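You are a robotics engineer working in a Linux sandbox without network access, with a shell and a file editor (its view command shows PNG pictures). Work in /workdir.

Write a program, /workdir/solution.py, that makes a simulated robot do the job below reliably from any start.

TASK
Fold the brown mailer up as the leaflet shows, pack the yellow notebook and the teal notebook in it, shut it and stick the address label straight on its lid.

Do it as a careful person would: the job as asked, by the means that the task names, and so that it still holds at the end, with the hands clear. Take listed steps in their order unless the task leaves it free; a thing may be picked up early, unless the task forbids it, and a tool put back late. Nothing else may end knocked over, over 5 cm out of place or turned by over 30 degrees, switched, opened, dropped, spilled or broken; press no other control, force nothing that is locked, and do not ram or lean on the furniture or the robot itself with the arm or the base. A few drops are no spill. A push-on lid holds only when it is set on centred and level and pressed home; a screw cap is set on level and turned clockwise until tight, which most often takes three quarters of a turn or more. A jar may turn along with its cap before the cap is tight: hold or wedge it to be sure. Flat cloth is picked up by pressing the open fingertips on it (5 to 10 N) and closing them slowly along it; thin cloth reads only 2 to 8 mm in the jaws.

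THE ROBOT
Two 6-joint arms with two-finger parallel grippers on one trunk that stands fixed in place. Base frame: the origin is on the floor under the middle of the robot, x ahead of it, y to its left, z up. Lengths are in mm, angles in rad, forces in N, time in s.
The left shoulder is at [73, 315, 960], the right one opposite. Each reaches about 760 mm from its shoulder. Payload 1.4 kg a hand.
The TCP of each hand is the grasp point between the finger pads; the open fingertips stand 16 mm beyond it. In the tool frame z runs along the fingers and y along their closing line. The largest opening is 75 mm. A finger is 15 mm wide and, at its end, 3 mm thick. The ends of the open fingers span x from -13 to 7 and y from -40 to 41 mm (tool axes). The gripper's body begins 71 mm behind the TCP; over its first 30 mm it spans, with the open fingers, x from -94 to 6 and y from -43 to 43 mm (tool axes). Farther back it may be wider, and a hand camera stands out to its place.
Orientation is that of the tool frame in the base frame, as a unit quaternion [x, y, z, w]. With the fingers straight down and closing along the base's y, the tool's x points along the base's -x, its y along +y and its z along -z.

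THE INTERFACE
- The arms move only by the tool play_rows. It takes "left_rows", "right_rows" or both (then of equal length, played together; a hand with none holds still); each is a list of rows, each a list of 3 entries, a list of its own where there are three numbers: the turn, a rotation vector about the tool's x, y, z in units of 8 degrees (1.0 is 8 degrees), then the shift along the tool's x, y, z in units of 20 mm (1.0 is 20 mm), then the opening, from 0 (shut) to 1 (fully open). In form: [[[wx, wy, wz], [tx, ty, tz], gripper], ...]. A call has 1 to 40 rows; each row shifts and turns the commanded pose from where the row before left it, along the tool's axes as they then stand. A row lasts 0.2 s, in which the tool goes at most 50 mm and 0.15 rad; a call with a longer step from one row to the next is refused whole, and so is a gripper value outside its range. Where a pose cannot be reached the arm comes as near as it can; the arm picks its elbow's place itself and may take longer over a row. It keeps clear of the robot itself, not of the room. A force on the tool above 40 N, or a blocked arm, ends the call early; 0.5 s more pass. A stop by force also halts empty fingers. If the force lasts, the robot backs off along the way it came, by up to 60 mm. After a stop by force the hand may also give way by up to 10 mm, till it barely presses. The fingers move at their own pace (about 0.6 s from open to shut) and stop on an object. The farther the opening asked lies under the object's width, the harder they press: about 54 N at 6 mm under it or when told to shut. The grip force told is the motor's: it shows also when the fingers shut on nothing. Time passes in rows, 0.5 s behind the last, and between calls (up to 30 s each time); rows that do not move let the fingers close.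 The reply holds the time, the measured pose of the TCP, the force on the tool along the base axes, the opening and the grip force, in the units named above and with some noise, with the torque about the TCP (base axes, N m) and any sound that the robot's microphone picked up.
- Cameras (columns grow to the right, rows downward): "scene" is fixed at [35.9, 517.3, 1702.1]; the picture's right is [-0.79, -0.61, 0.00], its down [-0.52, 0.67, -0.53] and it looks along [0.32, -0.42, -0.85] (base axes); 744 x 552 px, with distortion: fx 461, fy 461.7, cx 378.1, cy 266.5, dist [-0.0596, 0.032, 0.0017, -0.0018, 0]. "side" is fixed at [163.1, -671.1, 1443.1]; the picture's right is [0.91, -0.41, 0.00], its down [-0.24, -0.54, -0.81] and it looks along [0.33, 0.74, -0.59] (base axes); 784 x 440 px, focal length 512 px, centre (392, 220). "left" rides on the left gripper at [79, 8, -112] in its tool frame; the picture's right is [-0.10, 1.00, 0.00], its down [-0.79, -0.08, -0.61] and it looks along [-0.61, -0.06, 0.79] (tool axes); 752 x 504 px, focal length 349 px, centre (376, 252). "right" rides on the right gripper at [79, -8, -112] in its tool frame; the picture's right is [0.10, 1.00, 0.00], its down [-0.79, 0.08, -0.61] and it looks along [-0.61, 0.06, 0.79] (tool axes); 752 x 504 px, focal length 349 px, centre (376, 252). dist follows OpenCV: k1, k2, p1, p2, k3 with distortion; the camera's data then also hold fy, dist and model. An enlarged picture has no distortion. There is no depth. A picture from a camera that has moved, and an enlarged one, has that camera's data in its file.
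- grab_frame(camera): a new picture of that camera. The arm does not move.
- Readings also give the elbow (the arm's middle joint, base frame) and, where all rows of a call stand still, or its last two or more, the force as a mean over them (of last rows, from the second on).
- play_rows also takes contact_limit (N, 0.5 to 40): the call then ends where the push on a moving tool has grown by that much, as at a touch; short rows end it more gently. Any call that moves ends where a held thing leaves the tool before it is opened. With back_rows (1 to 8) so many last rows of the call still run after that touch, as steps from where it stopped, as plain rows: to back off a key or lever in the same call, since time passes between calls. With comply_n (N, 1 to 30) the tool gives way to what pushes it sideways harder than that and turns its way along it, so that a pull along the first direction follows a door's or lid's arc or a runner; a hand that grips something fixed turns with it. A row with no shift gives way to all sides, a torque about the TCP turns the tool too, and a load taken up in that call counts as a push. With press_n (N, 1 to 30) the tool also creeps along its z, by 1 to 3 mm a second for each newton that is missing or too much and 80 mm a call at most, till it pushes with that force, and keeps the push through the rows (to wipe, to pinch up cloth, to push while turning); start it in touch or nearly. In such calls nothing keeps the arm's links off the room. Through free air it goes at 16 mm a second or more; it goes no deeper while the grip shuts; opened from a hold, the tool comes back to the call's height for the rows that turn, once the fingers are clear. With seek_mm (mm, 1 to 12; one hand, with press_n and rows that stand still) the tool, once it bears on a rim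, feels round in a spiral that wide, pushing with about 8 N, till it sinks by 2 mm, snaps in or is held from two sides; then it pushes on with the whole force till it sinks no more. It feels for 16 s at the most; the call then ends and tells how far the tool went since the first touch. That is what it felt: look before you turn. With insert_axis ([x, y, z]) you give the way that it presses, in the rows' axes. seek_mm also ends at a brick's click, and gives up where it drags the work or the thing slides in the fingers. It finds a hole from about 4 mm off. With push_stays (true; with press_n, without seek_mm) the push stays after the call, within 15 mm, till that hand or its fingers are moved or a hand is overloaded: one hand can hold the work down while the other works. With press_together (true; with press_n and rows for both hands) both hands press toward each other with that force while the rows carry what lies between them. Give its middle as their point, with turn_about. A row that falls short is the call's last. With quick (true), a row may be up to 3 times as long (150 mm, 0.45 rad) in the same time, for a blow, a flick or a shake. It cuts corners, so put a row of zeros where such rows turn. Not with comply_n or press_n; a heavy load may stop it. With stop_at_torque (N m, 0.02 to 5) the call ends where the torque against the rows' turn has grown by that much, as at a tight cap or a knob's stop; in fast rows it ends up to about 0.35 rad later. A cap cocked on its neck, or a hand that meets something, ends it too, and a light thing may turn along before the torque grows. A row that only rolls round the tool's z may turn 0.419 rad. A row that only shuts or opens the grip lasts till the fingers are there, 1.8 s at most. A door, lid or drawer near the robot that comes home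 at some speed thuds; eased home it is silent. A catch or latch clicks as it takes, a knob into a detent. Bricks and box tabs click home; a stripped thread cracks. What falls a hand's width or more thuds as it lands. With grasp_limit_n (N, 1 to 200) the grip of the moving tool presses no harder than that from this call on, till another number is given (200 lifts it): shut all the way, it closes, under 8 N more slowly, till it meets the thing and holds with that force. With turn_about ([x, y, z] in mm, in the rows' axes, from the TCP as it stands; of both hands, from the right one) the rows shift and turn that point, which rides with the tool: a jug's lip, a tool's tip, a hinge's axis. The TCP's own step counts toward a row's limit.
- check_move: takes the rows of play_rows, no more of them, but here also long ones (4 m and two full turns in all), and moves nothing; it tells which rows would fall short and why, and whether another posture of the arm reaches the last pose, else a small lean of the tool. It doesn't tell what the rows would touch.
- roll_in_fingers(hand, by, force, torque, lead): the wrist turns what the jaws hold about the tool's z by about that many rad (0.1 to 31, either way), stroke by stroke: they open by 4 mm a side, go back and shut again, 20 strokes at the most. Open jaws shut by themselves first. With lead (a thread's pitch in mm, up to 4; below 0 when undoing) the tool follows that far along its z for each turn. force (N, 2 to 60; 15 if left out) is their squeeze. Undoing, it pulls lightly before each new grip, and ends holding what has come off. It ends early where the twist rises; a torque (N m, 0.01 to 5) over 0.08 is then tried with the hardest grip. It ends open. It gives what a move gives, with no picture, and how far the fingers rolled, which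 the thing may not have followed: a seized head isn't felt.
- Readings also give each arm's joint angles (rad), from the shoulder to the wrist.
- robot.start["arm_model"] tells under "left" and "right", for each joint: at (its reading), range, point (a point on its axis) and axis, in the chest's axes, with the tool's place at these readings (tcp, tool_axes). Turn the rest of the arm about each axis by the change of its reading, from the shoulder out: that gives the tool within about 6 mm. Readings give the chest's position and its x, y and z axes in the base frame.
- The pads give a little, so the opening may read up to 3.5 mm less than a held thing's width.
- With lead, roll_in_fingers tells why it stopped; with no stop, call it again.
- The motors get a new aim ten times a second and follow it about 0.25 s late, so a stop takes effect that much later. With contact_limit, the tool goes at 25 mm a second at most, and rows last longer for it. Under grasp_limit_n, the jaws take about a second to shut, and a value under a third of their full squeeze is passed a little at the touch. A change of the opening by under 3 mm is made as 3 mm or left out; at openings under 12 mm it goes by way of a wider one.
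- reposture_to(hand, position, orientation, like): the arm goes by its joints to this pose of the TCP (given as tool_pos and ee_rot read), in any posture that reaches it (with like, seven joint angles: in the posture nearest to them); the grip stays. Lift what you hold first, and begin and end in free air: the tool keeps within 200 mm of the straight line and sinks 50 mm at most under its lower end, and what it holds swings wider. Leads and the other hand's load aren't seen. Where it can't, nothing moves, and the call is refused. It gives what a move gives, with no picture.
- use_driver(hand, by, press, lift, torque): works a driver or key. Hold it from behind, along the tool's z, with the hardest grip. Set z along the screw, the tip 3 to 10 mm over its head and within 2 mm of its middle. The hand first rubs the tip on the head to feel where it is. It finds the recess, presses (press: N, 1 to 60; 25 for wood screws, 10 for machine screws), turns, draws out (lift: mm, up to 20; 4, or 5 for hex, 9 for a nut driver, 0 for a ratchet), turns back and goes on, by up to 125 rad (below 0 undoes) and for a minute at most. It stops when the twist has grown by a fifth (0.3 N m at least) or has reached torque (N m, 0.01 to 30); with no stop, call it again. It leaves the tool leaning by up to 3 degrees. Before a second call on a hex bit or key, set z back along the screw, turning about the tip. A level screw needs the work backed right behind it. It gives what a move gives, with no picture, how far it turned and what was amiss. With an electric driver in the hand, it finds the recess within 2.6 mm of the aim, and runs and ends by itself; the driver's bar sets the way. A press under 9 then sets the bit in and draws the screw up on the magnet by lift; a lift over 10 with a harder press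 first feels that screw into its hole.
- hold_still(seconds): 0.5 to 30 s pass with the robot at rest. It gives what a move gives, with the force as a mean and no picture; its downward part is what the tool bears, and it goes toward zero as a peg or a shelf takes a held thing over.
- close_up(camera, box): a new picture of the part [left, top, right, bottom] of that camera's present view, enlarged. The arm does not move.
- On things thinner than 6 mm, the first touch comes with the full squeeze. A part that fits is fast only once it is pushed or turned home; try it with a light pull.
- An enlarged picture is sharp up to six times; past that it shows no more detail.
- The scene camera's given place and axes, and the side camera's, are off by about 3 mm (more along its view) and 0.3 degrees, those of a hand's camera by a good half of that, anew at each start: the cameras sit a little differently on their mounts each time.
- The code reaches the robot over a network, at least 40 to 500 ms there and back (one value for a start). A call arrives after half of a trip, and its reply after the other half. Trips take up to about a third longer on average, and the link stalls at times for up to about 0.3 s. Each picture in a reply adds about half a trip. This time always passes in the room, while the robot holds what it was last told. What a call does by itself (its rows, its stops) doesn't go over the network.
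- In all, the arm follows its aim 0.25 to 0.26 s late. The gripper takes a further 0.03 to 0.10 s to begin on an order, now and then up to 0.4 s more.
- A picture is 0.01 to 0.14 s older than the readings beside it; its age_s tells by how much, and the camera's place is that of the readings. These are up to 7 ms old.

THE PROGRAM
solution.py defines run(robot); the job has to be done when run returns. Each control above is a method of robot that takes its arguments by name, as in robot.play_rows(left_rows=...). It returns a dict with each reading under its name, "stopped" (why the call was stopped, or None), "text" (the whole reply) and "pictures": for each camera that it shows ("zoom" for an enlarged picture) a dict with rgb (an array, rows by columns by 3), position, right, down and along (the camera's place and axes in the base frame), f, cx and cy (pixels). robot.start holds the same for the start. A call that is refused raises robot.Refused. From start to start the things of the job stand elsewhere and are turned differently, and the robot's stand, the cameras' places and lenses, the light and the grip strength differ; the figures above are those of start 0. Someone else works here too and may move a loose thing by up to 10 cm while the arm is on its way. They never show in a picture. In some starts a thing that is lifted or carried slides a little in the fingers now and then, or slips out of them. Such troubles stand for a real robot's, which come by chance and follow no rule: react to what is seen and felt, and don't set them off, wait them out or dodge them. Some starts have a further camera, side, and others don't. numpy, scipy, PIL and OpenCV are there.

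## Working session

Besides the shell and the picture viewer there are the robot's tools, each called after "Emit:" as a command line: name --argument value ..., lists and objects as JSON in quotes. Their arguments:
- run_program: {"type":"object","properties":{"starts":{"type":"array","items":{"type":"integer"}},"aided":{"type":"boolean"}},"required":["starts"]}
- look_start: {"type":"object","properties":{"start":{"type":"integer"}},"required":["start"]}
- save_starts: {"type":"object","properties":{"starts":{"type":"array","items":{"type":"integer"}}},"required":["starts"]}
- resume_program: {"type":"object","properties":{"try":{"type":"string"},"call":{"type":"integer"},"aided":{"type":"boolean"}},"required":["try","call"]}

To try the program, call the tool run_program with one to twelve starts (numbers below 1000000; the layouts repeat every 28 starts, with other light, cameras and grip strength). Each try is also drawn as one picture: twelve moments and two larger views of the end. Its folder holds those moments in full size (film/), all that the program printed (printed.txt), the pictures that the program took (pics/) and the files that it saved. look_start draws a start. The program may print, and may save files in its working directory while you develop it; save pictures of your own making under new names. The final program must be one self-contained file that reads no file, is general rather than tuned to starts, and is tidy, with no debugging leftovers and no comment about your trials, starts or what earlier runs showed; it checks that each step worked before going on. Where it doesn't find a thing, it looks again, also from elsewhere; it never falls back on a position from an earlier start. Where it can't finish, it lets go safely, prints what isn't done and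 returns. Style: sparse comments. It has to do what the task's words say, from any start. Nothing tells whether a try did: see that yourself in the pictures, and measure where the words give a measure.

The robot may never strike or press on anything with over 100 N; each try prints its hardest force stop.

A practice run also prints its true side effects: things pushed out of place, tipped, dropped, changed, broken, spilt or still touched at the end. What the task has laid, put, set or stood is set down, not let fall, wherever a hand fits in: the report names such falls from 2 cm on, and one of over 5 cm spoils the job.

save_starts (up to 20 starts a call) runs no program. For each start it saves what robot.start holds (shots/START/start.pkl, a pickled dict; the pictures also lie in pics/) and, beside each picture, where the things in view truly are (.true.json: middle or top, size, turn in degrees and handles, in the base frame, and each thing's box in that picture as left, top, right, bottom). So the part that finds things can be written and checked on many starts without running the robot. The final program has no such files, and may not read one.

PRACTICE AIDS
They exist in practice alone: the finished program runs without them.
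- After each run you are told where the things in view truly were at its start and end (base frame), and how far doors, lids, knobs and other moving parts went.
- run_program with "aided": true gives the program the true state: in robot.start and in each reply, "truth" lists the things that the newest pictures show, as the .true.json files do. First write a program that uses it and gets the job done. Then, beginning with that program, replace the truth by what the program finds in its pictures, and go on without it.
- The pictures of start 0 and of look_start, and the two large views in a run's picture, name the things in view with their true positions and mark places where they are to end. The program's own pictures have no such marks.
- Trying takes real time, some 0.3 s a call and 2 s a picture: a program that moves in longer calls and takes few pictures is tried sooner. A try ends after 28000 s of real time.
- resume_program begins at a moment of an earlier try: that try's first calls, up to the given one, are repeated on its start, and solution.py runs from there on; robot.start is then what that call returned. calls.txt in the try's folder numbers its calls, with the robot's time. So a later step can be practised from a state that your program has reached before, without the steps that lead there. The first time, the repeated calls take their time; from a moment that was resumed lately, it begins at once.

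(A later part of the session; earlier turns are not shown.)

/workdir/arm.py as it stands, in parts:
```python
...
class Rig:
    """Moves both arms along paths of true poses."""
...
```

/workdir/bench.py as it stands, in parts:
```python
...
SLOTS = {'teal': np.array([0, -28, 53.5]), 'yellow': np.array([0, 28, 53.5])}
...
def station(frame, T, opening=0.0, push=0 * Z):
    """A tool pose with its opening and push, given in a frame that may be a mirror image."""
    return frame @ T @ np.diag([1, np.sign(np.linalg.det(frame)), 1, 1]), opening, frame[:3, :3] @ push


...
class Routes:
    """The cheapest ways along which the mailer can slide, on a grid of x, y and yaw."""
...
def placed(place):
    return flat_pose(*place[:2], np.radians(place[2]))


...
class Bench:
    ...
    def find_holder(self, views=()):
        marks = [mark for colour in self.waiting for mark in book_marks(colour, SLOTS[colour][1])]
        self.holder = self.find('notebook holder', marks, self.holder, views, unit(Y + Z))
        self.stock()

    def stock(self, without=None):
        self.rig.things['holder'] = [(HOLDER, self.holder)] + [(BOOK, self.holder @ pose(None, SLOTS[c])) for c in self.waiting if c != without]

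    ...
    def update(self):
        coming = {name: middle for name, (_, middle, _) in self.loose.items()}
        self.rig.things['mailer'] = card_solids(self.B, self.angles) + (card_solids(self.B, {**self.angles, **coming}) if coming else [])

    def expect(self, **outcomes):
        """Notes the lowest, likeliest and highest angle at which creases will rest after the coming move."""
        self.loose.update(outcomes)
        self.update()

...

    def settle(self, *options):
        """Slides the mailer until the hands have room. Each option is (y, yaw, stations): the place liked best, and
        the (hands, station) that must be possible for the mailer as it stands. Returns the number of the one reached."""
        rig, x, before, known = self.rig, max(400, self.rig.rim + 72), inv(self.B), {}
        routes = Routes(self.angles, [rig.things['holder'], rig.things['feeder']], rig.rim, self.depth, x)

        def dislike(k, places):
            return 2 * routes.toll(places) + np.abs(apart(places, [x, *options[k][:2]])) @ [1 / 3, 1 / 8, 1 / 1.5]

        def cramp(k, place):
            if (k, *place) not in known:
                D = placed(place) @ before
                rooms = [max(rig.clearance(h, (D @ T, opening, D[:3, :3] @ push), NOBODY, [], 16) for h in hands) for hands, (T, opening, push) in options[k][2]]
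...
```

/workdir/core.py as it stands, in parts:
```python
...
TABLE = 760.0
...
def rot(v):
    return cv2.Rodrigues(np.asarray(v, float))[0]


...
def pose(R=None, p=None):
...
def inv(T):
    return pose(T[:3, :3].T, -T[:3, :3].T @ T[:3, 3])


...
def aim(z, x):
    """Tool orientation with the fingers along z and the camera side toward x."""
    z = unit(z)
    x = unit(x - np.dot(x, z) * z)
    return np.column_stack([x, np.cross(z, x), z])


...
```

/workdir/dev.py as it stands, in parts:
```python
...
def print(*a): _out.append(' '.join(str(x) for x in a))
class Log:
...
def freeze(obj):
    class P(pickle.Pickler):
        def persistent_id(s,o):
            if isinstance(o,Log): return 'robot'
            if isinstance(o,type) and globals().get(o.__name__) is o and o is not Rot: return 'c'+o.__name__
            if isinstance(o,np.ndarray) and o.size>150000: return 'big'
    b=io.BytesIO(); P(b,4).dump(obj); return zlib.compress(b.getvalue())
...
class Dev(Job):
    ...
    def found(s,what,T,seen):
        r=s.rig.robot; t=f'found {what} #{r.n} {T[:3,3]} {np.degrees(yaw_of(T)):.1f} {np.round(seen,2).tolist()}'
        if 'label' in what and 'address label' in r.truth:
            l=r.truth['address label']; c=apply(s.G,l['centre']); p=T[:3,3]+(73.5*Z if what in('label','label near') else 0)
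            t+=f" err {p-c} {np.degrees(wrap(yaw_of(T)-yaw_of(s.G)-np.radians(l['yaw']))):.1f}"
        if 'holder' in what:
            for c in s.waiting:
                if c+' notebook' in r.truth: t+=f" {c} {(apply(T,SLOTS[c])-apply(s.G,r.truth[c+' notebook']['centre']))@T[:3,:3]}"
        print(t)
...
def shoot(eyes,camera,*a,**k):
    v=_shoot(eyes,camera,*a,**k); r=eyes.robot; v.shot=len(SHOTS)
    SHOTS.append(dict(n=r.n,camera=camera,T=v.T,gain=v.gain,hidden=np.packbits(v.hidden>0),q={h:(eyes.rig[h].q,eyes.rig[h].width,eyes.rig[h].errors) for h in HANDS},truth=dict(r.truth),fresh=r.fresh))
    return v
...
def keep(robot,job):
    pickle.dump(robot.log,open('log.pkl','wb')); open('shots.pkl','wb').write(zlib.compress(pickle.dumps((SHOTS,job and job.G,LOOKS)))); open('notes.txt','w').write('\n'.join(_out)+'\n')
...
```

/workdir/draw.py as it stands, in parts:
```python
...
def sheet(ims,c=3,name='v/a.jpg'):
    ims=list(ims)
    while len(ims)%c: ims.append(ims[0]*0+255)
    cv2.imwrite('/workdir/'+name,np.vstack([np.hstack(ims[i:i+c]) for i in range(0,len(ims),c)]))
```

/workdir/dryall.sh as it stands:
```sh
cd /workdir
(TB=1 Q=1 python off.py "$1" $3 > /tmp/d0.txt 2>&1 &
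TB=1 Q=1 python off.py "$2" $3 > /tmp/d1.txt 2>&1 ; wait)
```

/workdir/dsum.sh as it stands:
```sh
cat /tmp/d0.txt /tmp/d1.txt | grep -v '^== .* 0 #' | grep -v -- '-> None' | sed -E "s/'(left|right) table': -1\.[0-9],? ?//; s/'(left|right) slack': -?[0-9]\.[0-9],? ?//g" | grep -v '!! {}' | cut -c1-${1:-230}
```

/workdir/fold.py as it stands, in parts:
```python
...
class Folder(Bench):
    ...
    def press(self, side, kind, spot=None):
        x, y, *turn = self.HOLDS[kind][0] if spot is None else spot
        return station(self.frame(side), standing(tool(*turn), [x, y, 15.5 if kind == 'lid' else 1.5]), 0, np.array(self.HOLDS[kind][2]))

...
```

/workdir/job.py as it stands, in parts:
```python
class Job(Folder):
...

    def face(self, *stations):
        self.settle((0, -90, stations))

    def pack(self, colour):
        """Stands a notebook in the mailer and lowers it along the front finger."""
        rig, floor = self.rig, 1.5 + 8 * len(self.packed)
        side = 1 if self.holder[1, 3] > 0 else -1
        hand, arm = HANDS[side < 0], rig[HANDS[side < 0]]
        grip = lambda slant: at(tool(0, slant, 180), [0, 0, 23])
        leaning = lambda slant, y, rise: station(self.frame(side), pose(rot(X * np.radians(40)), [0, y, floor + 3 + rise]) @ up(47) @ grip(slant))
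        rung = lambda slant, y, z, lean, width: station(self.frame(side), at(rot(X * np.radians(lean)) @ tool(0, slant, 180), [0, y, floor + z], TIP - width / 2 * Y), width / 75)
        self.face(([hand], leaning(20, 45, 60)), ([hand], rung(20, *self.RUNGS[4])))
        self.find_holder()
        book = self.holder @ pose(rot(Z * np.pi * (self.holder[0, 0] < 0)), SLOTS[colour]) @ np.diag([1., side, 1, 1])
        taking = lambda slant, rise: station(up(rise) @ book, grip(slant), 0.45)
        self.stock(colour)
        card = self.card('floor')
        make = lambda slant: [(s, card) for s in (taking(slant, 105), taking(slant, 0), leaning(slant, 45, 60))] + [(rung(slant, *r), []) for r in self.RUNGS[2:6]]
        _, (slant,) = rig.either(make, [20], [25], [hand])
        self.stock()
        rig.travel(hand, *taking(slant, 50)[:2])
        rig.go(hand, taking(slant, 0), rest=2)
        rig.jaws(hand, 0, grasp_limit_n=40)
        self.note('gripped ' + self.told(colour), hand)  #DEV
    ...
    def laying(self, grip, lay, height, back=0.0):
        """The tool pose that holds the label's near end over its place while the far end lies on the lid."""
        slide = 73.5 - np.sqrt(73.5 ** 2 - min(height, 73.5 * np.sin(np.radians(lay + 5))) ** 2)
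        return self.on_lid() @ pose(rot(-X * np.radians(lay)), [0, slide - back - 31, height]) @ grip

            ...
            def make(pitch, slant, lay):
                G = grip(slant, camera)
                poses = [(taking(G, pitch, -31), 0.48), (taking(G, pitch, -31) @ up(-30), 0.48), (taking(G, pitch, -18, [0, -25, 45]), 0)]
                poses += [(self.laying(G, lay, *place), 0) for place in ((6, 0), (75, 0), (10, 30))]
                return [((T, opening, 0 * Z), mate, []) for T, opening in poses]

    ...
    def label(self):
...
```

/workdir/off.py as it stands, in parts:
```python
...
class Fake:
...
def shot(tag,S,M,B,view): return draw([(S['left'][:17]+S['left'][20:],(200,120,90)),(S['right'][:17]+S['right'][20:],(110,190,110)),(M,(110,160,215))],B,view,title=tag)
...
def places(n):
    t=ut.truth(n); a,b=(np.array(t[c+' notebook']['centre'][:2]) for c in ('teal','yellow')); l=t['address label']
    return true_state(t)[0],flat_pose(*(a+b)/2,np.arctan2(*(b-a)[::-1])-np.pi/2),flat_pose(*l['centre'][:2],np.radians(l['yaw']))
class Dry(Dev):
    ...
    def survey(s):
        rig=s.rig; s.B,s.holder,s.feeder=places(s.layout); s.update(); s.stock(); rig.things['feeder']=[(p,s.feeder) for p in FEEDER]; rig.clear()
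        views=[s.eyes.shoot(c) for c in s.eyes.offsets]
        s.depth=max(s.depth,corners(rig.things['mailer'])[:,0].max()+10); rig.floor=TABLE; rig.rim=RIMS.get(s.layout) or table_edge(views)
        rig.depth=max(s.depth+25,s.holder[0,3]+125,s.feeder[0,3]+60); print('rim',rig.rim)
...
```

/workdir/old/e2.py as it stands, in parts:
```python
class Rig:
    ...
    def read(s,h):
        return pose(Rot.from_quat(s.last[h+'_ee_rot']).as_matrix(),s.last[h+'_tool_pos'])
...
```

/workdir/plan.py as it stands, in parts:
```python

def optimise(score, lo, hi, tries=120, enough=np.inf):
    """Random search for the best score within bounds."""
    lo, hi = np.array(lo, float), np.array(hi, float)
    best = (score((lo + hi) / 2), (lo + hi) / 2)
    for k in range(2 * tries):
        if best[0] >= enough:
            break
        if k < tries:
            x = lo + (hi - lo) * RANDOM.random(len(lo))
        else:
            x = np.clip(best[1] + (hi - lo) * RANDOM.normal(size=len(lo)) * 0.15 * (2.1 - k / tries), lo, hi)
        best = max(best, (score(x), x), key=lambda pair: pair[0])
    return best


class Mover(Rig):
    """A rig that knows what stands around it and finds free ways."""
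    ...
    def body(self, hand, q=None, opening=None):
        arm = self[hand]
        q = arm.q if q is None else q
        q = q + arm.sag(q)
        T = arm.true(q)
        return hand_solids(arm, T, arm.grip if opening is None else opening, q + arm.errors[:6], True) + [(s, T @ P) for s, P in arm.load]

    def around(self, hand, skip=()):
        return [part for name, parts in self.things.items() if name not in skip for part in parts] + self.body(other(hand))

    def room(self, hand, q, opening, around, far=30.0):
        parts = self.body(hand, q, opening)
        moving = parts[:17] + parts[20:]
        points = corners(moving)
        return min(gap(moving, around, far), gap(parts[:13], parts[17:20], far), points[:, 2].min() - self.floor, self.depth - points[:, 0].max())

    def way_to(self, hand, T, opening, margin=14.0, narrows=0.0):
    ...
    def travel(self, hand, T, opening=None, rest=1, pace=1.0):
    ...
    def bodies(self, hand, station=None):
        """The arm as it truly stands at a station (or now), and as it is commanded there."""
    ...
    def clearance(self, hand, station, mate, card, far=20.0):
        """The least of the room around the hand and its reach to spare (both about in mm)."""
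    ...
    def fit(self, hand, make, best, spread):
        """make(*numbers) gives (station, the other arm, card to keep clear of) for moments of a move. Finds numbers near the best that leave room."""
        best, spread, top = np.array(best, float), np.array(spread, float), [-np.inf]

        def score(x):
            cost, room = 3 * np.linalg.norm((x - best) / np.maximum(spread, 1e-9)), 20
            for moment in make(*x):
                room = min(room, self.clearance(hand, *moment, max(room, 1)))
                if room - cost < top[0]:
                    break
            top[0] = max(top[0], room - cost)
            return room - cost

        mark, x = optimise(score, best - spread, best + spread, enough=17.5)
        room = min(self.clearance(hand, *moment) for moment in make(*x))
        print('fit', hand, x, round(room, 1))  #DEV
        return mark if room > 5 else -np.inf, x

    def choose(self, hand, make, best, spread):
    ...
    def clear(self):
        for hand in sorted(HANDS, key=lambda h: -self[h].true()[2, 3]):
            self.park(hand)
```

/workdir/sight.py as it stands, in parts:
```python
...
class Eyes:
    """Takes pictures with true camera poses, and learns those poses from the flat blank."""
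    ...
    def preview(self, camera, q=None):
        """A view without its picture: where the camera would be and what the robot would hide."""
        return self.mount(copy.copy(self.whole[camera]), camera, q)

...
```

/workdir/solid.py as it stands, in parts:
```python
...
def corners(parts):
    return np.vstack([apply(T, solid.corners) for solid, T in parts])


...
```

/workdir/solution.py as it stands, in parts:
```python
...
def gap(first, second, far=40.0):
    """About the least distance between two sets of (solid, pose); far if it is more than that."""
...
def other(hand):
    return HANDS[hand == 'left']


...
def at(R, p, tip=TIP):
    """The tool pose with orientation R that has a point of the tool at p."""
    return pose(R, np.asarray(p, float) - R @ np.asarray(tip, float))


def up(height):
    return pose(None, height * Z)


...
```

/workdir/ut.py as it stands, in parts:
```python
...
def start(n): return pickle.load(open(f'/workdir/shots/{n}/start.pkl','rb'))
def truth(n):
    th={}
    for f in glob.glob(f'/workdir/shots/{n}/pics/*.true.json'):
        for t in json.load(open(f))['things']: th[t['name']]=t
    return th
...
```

```bash
cd /workdir && python - <<'E'
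s=open('plan.py').read()
s=s.replace("""        mark, x = optimise(score, best - spread, best + spread, enough=17.5)
        room = min(self.clearance(hand, *moment) for moment in make(*x))
        print('fit', hand, x, round(room, 1))  #DEV
        return mark if room > 5 else -np.inf, x
""","""        for tries in (120, 400):
            top[0] = -np.inf
            mark, x = optimise(score, best - spread, best + spread, tries, 17.5)
            room = min(self.clearance(hand, *moment) for moment in make(*x))
            if not -5 < room <= 5:
                break
        print('fit', hand, x, round(room, 1))  #DEV
        return mark if room > 5 else -np.inf, x
""").replace("def optimise(score, lo, hi, tries=120, enough=np.inf):","def optimise(score, lo, hi, tries, enough):")
open('plan.py','w').write(s)
E
cat > q.py <<'E'
from off import *
st=ut.start(19)
class F(Fake):
    def grab_frame(s,camera): s.n+=1; return dict(pictures={camera:st['pictures'][camera]})
    def close_up(s,camera,box): s.n+=1; return dict(pictures={'zoom':st['pictures'][camera]})
Rig.drive=__import__('off')._drive
r=Log(F(st)); r.truth=ut.truth(19); job=Dev(r)
def t(f,*a):
    t0=time.time()
    try: print('OK',f.__name__,f(*a) is not None,round(time.time()-t0,1))
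    except Stuck as e: print('stuck',f.__name__,e,round(time.time()-t0,1))
t(job.survey)
job.B,H,Fd=places(19); job.update(); job.rig.floor=TABLE; job.rig.rim=205
job.eyes.rig['left'].errors*=0; job.eyes.rig['right'].errors*=0
views=[job.eyes.shoot(c) for c in job.eyes.offsets]
t(job.find_holder,views); t(job.find_feeder,views)
job.holder,job.feeder=H,Fd; job.stock(); job.rig.things['feeder']=[(p,Fd) for p in FEEDER]
job.expect(front=(-3,20,45)); t(job.look); job.loose={}
job.wary=True; t(job.approach,'left',up(30)@job.press(1,'back')[0],0); t(job.let_go); t(job.rig.clear)
job.B=placed([400,0,-90]); job.angles.update(front=90,back=90,lid=90,tuck=100,wingL=90,wingR=90); job.update()
t(job.take_label,'right'); job.feeder=Fd
G=at(rot(Z*-.4)@aim(Y,X),0*Z); job.rig.travel('right',job.laying(G,35,70),0); job.rig['right'].load=[(LABEL,inv(G)@pose(None,31*Y))]; job.source=job.laying(G,35,70)
t(job.measure_grip,'right',G); t(job.let_go); t(job.smooth_label,'left',1)
keep(r,job); pickle.dumps(freeze((job,1,r.truth)))
E
timeout 570 python q.py 2>&1 | cut -c1-200 | tail -70; rm -f log.pkl shots.pkl notes.txt
```

```text
blank 1.35549 [396. 118.]
cal side 1.0 344
cal left []
stuck survey the left camera does not show the mailer well enough 1.5
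G [0. 0.] 0.0
found notebook holder #31 [718.8 311.5 761.5] 145.1 [0.3400000035762787, 0.0] teal [-268.1 -192.1    0. ] yellow [-303.4  -92.5    0. ]
found notebook holder #33 [726.1 306.1 761.5] 144.0 [0.3400000035762787, 0.0, -0.05999999865889549] teal [-273.8 -197.4    0. ] yellow [-310.   -98.5    0. ]
found notebook holder #36 [723.8 311.9 761.5] 30.0 [0.05000000074505806, 0.0, -0.05000000074505806, 0.699999988079071] teal [ 267.  -203.1    0. ] yellow [ 242.5 -197.6    0. ]
found notebook holder #38 [717.7 305.5 761.5] 30.0 [0.05000000074505806, 0.0, -0.05000000074505806, 0.699999988079071, 0.009999999776482582] teal [ 258.5 -205.6    0. ] yellow [ 234. -200.    0.]
found notebook holder #40 [717.7 305.5 761.5] 30.0 [0.05000000074505806, 0.0, -0.05000000074505806, 0.699999988079071, 0.009999999776482582, -0.07000000029802322] teal [ 258.5 -205.6    0. ] yellow [ 
found notebook holder #42 [717.7 305.5 761.5] 30.0 [0.05000000074505806, 0.0, -0.05000000074505806, 0.699999988079071, 0.009999999776482582, -0.07000000029802322, -0.05000000074505806] teal [ 258.5 -2
found notebook holder #44 [718.5 306.  761.5] 31.1 [0.05000000074505806, 0.0, -0.05000000074505806, 0.699999988079071, 0.009999999776482582, -0.07000000029802322, -0.05000000074505806, -0.059999998658
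stuck find_holder the notebook holder is not in sight 9.1
found label #49 [670.9 -95.2 761.5] 4.6 [0.3100000023841858, 0.4300000071525574] err [392.9 181.8   0. ] 117.6
found label #51 [ 670.8 -101.8  761.5] -4.6 [0.28999999165534973, 0.4300000071525574, 0.07000000029802322] err [392.8 175.2   0. ] 108.4
found label #53 [ 672.  -102.   761.5] 4.6 [0.3100000023841858, 0.44999998807907104, 0.07000000029802322, 0.11999999731779099] err [394. 175.   0.] 117.6
found label #55 [ 671.6 -105.8  761.5] -2.3 [0.2800000011920929, 0.4300000071525574, 0.09000000357627869, 0.12999999523162842, 0.15000000596046448] err [393.6 171.2   0. ] 110.7
found label #57 [ 568.7 -161.2  761.5] 66.0 [0.05000000074505806, 0.4399999976158142, -0.07000000029802322, 0.1899999976158142, 0.25, 0.3100000023841858] err [290.7 115.8   0. ] 179.0
found label #59 [ 568.7 -161.2  761.5] 66.0 [0.05000000074505806, 0.4399999976158142, -0.07000000029802322, 0.1899999976158142, 0.25, 0.3100000023841858, 0.0] err [290.7 115.8   0. ] 179.0
found label #61 [ 568.8 -161.1  761.5] 66.0 [0.05000000074505806, 0.4399999976158142, -0.07000000029802322, 0.1899999976158142, 0.25, 0.3100000023841858, 0.0, -0.03999999910593033] err [290.8 115.9   
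stuck find_feeder the label is not in sight 5.3
look q=0.52 n=475 risi unsure err: x-2.3 #64 B=(400.0,119.0,163.0) 
look q=0.37 n=688 risile err: x-2.2 #66 B=(400.0,119.0,163.0) 
look q=0.36 n=694 silele unsure err: x-3.5 #68 B=(400.0,119.0,163.0) 
look q=0.04 n=673 leleri err: x-8.8 yaw-2.4 #69 B=(400.0,119.0,163.0) 
look q=0.13 n=586 leriri err: x-114.2 y+12.8 yaw-23.8 #70 B=(400.0,119.0,163.0) 
stuck look the mailer is not in sight 17.7
glance 5/110 x-1.0 lid+1.9
stuck approach the mailer has been moved 0.3
OK let_go False 0.0
OK clear False 0.1
fit right [ 48.1 -30.5  32.3] 9.1
found label near #80 [ 278.7 -265.7  760.9] -106.7 [0.05999999865889549] err [ 0.7 11.3 -0.6] 6.3
stuck take_label the label is not where it was 1.3
found label held #83 [408.3   9.1 866.3] -85.0 [0.27000001072883606] err [130.3 286.1  31.3] 28.0
stuck measure_grip the label is not in the fingers 1.7
OK let_go False 0.0
fit left [15.] 20.0
dabbed L[  0.9 414.4  73.5] yaw84 tilt0 #92 B=(400.0,119.0,163.0)  |l e=[1.  1.4 3.4] F=[-0.  -0.1 -0.1] w=34
look q=0.07 n=553 lesi err: x-7.6 y-114.4 yaw+104.7 #95 B=(400.0,119.0,163.0) 
look q=0.08 n=405 lesile unsure err: x-13.7 y-193.4 yaw+169.6 #97 B=(400.0,119.0,163.0) 
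look q=0.08 n=535 silele err: x-61.0 y-63.3 yaw+133.7 #99 B=(400.0,119.0,163.0) 
look q=0.04 n=747 lelele unsure err: x-6.8 y-122.5 yaw+110.0 #101 B=(400.0,119.0,163.0) 
look q=0.05 n=852 lelele err: x-8.3 y-116.5 yaw+107.1 #103 B=(400.0,119.0,163.0) 
stuck smooth_label the mailer is not in sight 16.7
```

```bash
cd /workdir && sed -i 's/{np.round(seen,2).tolist()}/{np.round(np.array(seen,float),2).tolist()}/' dev.py && timeout 575 bash dryall.sh "23,24,25,26,27,18" "17,4,15,10,7,3"; bash dsum.sh 250| grep -v '^settle.*-> \[.*\] \([0-9]\|[12][0-9]\) '
```

```text
######## 23
rim 355.5
    why left [50. 28.] [{'reach': -112}, {'twist': -13}]
    why left [ 55.  -25.  -12.7  12.5] [{}, {'reach': 2}, {}, {}, {}, {}, {}, {'card tuck': 2}]
    why right [-51.5   1.6 -23.8  18. ] [{'j6': -1, 'card tuck': -18}, {'j4': 6, 'reach': 0}, {}, {}, {}, {'card wingR': -8}, {'card lid': -19, 'card tuck': -29, 'card wingR': -16}, {'j6': -1, 'card lid': -17, 'card tuck': -22, 'card wingR': -1}]
    no way right 14.0 5 ([-0.3, -0.22, 1.88, 1.19, 1.48, -0.29], {}) ([0.4, 0.38, 2.12, 0.17, 1.45, 0.55], {'mailer': 5})
######## 24
rim 265.5
settle [385.6   0.  -79.8] 27694 -> [415  75 160] 35 86
settle [ 344.6   67.5 -107. ] 18555 -> [415  75 160] 30 88
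    why left [42.7 -4.8 16.3 11.8] [{'j6': 7}, {'j4': 7, 'reach': 9}, {}, {}, {}, {}, {}, {'j6': 7}]
    ridge !! {'cmd stand': 2.8}
    no way right 14.0 6 ([-0.3, -0.22, 1.88, 1.19, 1.48, -0.29], {}) ([0.55, 0.38, 2.15, 0.11, 1.5, 0.9], {'mailer': 4})
    no way right 14.0 5 ([0.35, 0.18, 1.49, 1.22, 1.13, -1.89], {}) ([0.57, 0.33, 2.17, 0.02, 1.52, 0.33], {'mailer': 4})
######## 25
rim 253.5
    why left [55.  -4.8 15.8 16.3] [{'j6': 0, 'card tuck': 3}, {'j4': 1, 'reach': 1}, {}, {}, {}, {'card wingL': -2}, {'card lid': -5, 'card tuck': -12, 'card wingL': -3}, {'j6': 0, 'card lid': -5, 'card tuck': -9, 'card wingL': -3}]
    why right [130.   32.9 204.    0.1] [{}, {'feeder': 9}, {}, {}]
    no way right 14.0 5 ([-0.3, -0.22, 1.88, 1.19, 1.48, -0.29], {}) ([0.62, 0.43, 2.03, 0.2, 1.62, 0.71], {'mailer': 3})
    share notebook holder 0.8636363636363636
######## 26
rim 253.5
settle [467.9 -70.6 -38.8] 13398 -> [415 -75  30] 107 255
settle [ 447.3 -101.6    5.1] 598 -> [415 -75  30] 96 257
    why left [50. 28.] [{'reach': -91}, {'twist': -21}]
    under !! {'cmd stand': -1.4, 'left stand': -3.8}
settle [418.2 -77.7  27.5] 21552 -> [370  60 300] 55 129
settle [370.  60. -60.] 4477 -> [355 -75 270] 103 401
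settle [355. -75. -90.] 95 -> [370 -90 240] 76 450
    no way right 14.0 4 ([-0.3, -0.22, 1.88, 1.19, 1.48, -0.29], {}) ([0.53, 0.17, 2.4, 0.26, 1.63, 1.4], {'mailer': 3})
    ear !! {'cmd stand': 0.8}
    no way right 14.0 5 ([0.53, 0.06, 2.32, 0.45, 1.63, 1.4], {'mailer': 3}) ([-0.3, -0.22, 1.88, 1.19, 1.48, -0.29], {})
    no way right 14.0 5 ([-0.3, -0.22, 1.88, 1.19, 1.48, -0.29], {}) ([0.68, 0.32, 2.21, -0.03, 1.73, 0.67], {'mailer': 9})
    why right [ 53.6 -20.7  37.5] [{'feeder': 8}, {}, {'j6': 8}, {}, {}, {}]
    down 55  !! {'hands': -7.7, 'cmd hands': -13.2}
######## 27
rim 262.5
    why left [50. 28.] [{'reach': -105}, {'twist': -15}]
    why left [  1.1 -25.  -30.1  15.5] [{}, {'reach': 1}, {}, {}, {}, {}, {}, {'card tuck': -10}]
    why right [-55.    7.7 -37.4  21.1] [{'j6': -3, 'card tuck': -17}, {'j4': -2, 'reach': 3}, {}, {}, {}, {'card wingR': -13}, {'card lid': -6, 'card tuck': 3, 'card wingR': -32}, {'j6': -3, 'card lid': -25, 'card tuck': -30, 'card wingR': -27}]
    no way right 14.0 7 ([-0.3, -0.22, 1.88, 1.19, 1.48, -0.29], {}) ([0.63, 0.5, 1.97, 0.15, 1.43, 0.62], {'mailer': 4})
    why left [31.2] [{}, {'card wingL': 4}, {}, {}, {}, {}, {}]
Trying again to pack the teal notebook: there is no room for a hand.
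STUCK  either
######## 18
rim 250.5
settle [ 458.3  233.2 -157.1] 10577 -> [415 180 170] 45 294
settle [419.3 185.3 173.3] 33416 -> [400 150 280] 36 45
    why right [-15.9   9.    1.1  15.2] [{'j4': -5, 'reach': -58}, {'reach': -111, 'card lid': -2, 'card tuck': -19}, {'reach': -104, 'card lid': -5, 'card tuck': -22}, {'reach': -61}, {'reach': -56}, {'reach': -51}, {'reach': -50}, {'j4': 2, 'reach'
    no way right 14.0 4 ([-0.3, -0.22, 1.88, 1.19, 1.48, -0.29], {}) ([0.67, 0.47, 2.06, 0.0, 1.53, 0.81], {'mailer': 4})
    down 55  !! {'hands': -20.4, 'cmd hands': -24.6}
######## 17
rim 301.5
settle [453.   71.9 -44.6] 12427 -> [400 135 160] 37 115
settle [391.8 115.2 -76.5] 21698 -> [400 135 160] 30 117
settle [399.9 135.1 160.3] 32371 -> [400 135 280] 34 56
    why right [-1.5  0.   1.8 12.3] [{'j4': -10, 'reach': -73}, {'reach': -94}, {'reach': -87}, {'reach': -85}, {'reach': -88}, {'j4': 8, 'reach': -84}, {'j4': 0, 'reach': -69}, {'j4': -4, 'reach': -67}]
    no way right 14.0 6 ([-0.3, -0.22, 1.88, 1.19, 1.48, -0.29], {}) ([0.64, 0.44, 2.08, 0.07, 1.51, 0.85], {'mailer': 5})
    down 55  !! {'hands': -4.6, 'cmd hands': -10.6}
######## 4
rim 238.5
settle [400.3  62.8 138.3] 555 -> [ 385 -120   10] 39 164
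settle [427.   -7.2 103.8] 13539 -> [ 385 -120   10] 33 166
    why left [50. 28.] [{'reach': -95}, {'twist': -16}]
    no way left 14.0 5 ([-0.3, -0.22, 1.88, 1.19, 1.48, -0.29], {}) ([1.03, 0.8, 1.38, 0.64, 1.99, 1.31], {'mailer': -2})
    no way right 14.0 5 ([-0.3, -0.22, 1.88, 1.19, 1.48, -0.29], {}) ([0.39, 0.27, 2.35, -0.07, 1.49, 0.66], {'mailer': 5})
    no way right 14.0 6 ([0.39, 0.16, 2.28, 0.11, 1.49, 0.66], {'mailer': 4}) ([-0.3, -0.22, 1.88, 1.19, 1.48, -0.29], {})
    no way left 14.0 8 ([0.84, -0.05, 1.98, 0.61, 1.56, -0.52], {}) ([0.86, 0.47, 1.96, 0.07, 1.82, 0.35], {'mailer': 12})
    why right [49.5 -9.6 35.8] [{'feeder': 9}, {}, {}, {}, {}, {}]
######## 15
rim 256.5
    why left [55.  -0.3  5.7 16. ] [{'j6': -3, 'card tuck': -7}, {'j4': 5, 'reach': -1}, {}, {}, {}, {'card lid': 6, 'card tuck': 5, 'card wingL': -2}, {'card lid': -6, 'card tuck': -18, 'card wingL': -4}, {'j6': -3, 'card lid': -6, 'card tuck': -13}
    no way right 14.0 5 ([-0.3, -0.22, 1.88, 1.19, 1.48, -0.29], {}) ([0.54, 0.38, 2.16, 0.1, 1.49, 0.81], {'mailer': 5})
    no way right 14.0 4 ([0.38, 0.25, 1.41, 1.27, 1.25, -1.81], {}) ([0.57, 0.28, 2.33, -0.21, 1.54, 0.57], {'mailer': 7})
######## 10
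rim 205.5
settle [350.9 179.9 -69.8] 12608 -> [400 180 190] 36 31
settle [ 341.1  153.  -115. ] 19048 -> [400 180 190] 30 33
    end !! {'right slack': -17.8}
settle [ 398.1  179.7 -168.5] 21619 -> [400 165 280] 48 251
    why right [-19.7   3.4   1.6  13.5] [{'j4': -8, 'reach': -78}, {'reach': -111}, {'reach': -104}, {'reach': -79}, {'reach': -74}, {'reach': -72}, {'j4': 5, 'reach': -66}, {'j4': -1, 'reach': -72}]
    no way right 14.0 5 ([-0.3, -0.22, 1.88, 1.19, 1.48, -0.29], {}) ([0.69, 0.52, 1.91, 0.25, 1.55, 0.9], {'mailer': 4})
    no way right 14.0 5 ([0.63, 0.44, 1.3, 1.02, 1.4, -0.25], {}) ([0.76, 0.43, 2.05, 0.02, 1.74, 0.84], {'mailer': 7})
    why right [ 55.9 -22.5  33.2] [{'feeder': 8}, {'stand': 8}, {}, {}, {}, {}]
    down 55  !! {'cmd hands': -14.0, 'hands': -9.9}
######## 7
rim 256.5
settle [474.7  89.9 -51.1] 20287 -> [415 -60  20] 33 113
    why left [50. 28.] [{'reach': -71}, {'twist': -12}]
settle [416.8 -59.2  17.5] 21761 -> [400  60 290] 35 102
    no way right 14.0 5 ([-0.3, -0.22, 1.88, 1.19, 1.48, -0.29], {}) ([0.54, 0.37, 2.16, 0.12, 1.52, 0.8], {'mailer': 4})
    no way left 14.0 8 ([0.09, 0.12, 2.18, 0.45, 0.64, 0.82], {}) ([0.36, 0.41, 2.04, 0.49, 1.49, 0.37], {'mailer': 5})
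######## 3
rim 259.5
    why left [37.   2.3 35.3 19.8] [{'j6': -14, 'card tuck': -27}, {'j4': 8, 'reach': 3}, {}, {}, {'card lid': -23, 'card tuck': -25, 'card wingL': -19}, {'card lid': -34, 'card tuck': -44, 'card wingL': -27}, {'card lid': -33, 'card tuck': -34, 'car
    no way right 14.0 4 ([-0.3, -0.22, 1.88, 1.19, 1.48, -0.29], {}) ([0.4, 0.3, 2.26, 0.12, 1.49, 0.69], {'mailer': 4})
    no way right 14.0 5 ([-0.16, 0.49, 1.73, 1.04, 0.61, 0.34], {}) ([0.42, 0.22, 2.38, -0.16, 1.44, 0.25], {'mailer': 4})
    why right [ 19.1 -34.7  29.4] [{'j4': -7, 'stand': -22, 'cmdstand': -21}, {'j6': -7, 'stand': -12, 'cmdstand': -12}, {'j6': -7}, {}, {}, {}]
    why right [55.2 14.7 33.1] [{'feeder': 8}, {}, {'j4': 7}, {}, {}, {'j6': 7}]
    peeled  !! {'cmd margin': -0.7, }
```

```bash
cd /workdir && cat > q.py <<'E'
import off
from off import *
n=int(sys.argv[1]); G=off.__dict__
Mover.fit=fit; Eyes.shoot=lambda e,c,*a:e.preview(c); G['polish']=lambda v,m,T,*a:(1,T); G['likeness']=lambda *a:1
job=Dry(Fake(ut.start(n))); job.layout=n; job.cpu=0; job.survey()
job.B=placed(eval(sys.argv[2])); job.locked=['L','R']
for t in 'LR': job.angles.update({k+t:a for k,a in dict(fear=89.5, bear=89.5, outer=89.4, top=86.5, inner=92.7).items()})
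job.angles.update(front=90,back=90,lid=5)
if sys.argv[3]=='label':
    job.waiting=[]; job.stock(); job.angles.update(lid=90,tuck=100,wingL=90,wingR=90); job.update()
    for k in range(4):
        job.label(); job.rig.clear()
        if 'hands' in BAD: break
else:
    job.update()
    try: job.pack('teal')
    except Stuck as e: print(e)
V=[(-60,25),(0,0),(-90,89)]
b=[(n,b) for n,b in BAD.items() if 'hands' in n or 'way' in n][:2]
if b: sheet([shot(n,*b,job.B,v) for n,b in b for v in V])
elif FILM: sheet([shot(*FILM[0],v) for v in V])
E
python q.py 18 "[400,60,-90]" label | cut -c1-200;  cp v/a.jpg v/b.jpg; python q.py 27 "[400,-15,-90]" pack | cut -c1-200; grep -A45 '## 27' /tmp/d0.txt | grep settle
```

```text
rim 250.5
settle [400.  60. -90.] 8 -> None -2 1
fit right [ 25.6 -13.4  35. ] 12.8
fit left [-59.4  22.8 -14.3  21.8 359.2] 20.0
fit left [  0.6  21.8 -13.1  17.5 339.9] 18.4
fit left [15.] 20.0
settle [400.  60. -90.] 8 -> None -2 1
fit right [ 24.2 -19.6  35.2] 13.1
fit left [-66.6  26.2 -26.7  19.5 357.1] 18.1
fit left [ -3.1  26.3 -15.2  12.8 340.4] 20.0
fit left [15.] 20.0
settle [400.  60. -90.] 8 -> None -2 1
fit right [ 25.5 -12.7  34. ] 12.8
fit left [-68.   27.8  -1.1  24.1 354.7] 20.0
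    down 55  !! {'hands': -17.4, 'cmd hands': -24.4}
fit left [ -4.4  25.5 -10.2  20.4 345.9] 19.1
fit left [15.] 20.0
rim 262.5
settle [400. -15. -90.] 2 -> None -8 1
fit left [28.8] 20.0
packed teal 1
settle [442.2 -94.1  66.3] 9512 -> [ 400 -120   10] 16 11
settle [ 404.2 -117.4   24.6] 36 -> [ 400 -120   10] 10 13
settle [ 400.4 -119.7   11.5] 10 -> None 0 15
settle [ 400.4 -119.7   11.5] 10 -> None 0 2
settle [ 400.4 -119.7   11.5] 10 -> None 0 2
settle [ 400.4 -119.7   11.5] 13011 -> [400  15 270] 12 2
settle [385. -15. -70.] 22 -> [400  15 270] 3 3
settle [400.  15. -90.] 0 -> None -10 4
settle [400.  15. -90.] 198 -> [400  45 280] 16 57
settle [400.  45. -80.] 14 -> None 4 58
settle [400.  45. -80.] 12 -> None 2 1
settle [ 458.3  233.2 -157.1] 10577 -> [415 180 170] 45 294
settle [419.3 185.3 173.3] 40 -> None 30 296
settle [419.3 185.3 173.3] 40 -> None 30 107
settle [419.3 185.3 173.3] 40 -> None 30 312
```

View /workdir/v/b.jpg

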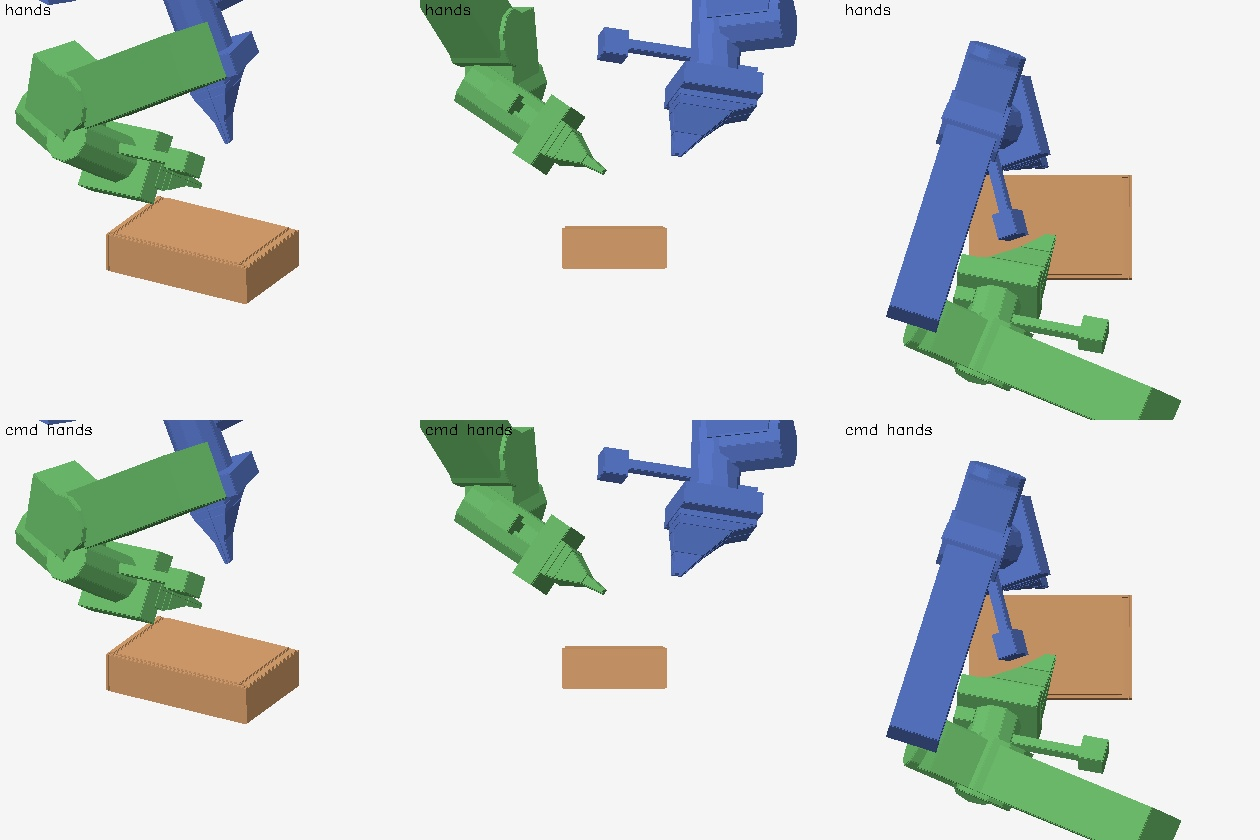

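```bash
cd /workdir && python - <<'E'
s=open('plan.py').read()
s=s.replace("""    def around(self, hand, skip=()):
        return [part for name, parts in self.things.items() if name not in skip for part in parts] + self.body(other(hand))

    def room(self, hand, q, opening, around, far=30.0):
        parts = self.body(hand, q, opening)
        moving = parts[:17] + parts[20:]
        points = corners(moving)
        return min(gap(moving, around, far), gap(parts[:13], parts[17:20], far), points[:, 2].min() - self.floor, self.depth - points[:, 0].max())
""","""    def around(self, hand):
        return sum(self.things.values(), []), self.body(other(hand))

    def room(self, hand, q, opening, around, far=30.0):
        parts, (things, mate) = self.body(hand, q, opening), around
        moving = parts[:17] + parts[20:]
        points = corners(moving)
        return min(gap(moving, things + mate, far), gap(parts[:13] + mate, parts[17:20], far), points[:, 2].min() - self.floor, self.depth - points[:, 0].max())
""")
open('plan.py','w').write(s)
s=open('bench.py').read()
s=s.replace("def settle(self, *options):","def settle(self, *options, shun=()):")
s=s.replace("routes = Routes(self.angles, [rig.things['holder'], rig.things['feeder']], rig.rim, self.depth, x)","routes = Routes(self.angles, [rig.things['holder'], rig.things['feeder'], *shun], rig.rim, self.depth, x)")
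open('bench.py','w').write(s)
s=open('job.py').read()
s=s.replace("""    def face(self, *stations):
        self.settle((0, -90, stations))""","""    def face(self, *stations, shun=()):
        self.settle((0, -90, stations), shun=shun)""")
s=s.replace("""        self.face(([hand], leaning(20, 45, 60)), ([hand], rung(20, *self.RUNGS[4])))
        self.find_holder()
        book = self.holder @ pose(rot(Z * np.pi * (self.holder[0, 0] < 0)), SLOTS[colour]) @ np.diag([1., side, 1, 1])
        taking = lambda slant, rise: station(up(rise) @ book, grip(slant), 0.45)
""","""        book = lambda: self.holder @ pose(rot(Z * np.pi * (self.holder[0, 0] < 0)), SLOTS[colour]) @ np.diag([1., side, 1, 1])
        taking = lambda slant, rise: station(up(rise) @ book(), grip(slant), 0.45)
        self.face(([hand], leaning(20, 45, 60)), ([hand], rung(20, *self.RUNGS[4])), shun=[rig.bodies(hand, taking(25, 0))[0][:16]])
        self.find_holder()
""")
open('job.py','w').write(s)
E
python q.py 27 "[400,45,-80]" pack | cut -c1-200 & python q.py 18 "[400,60,-90]" label | cut -c1-200 | grep '!!'; wait
python mk.py st.py && python -c "import ast;ast.parse(open('solution.py').read())"
```

```text
rim 262.5
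settle [400.  45. -80.] 815 -> [400 -15 270] 7 2
fit left [-16.1  -2.2 -25.    8.6] 20.0
settle [400. -15. -90.] 2 -> None -8 3
fit left [28.5] 18.9
packed teal 1
    down 55  !! {'left slack': -6.4}
```

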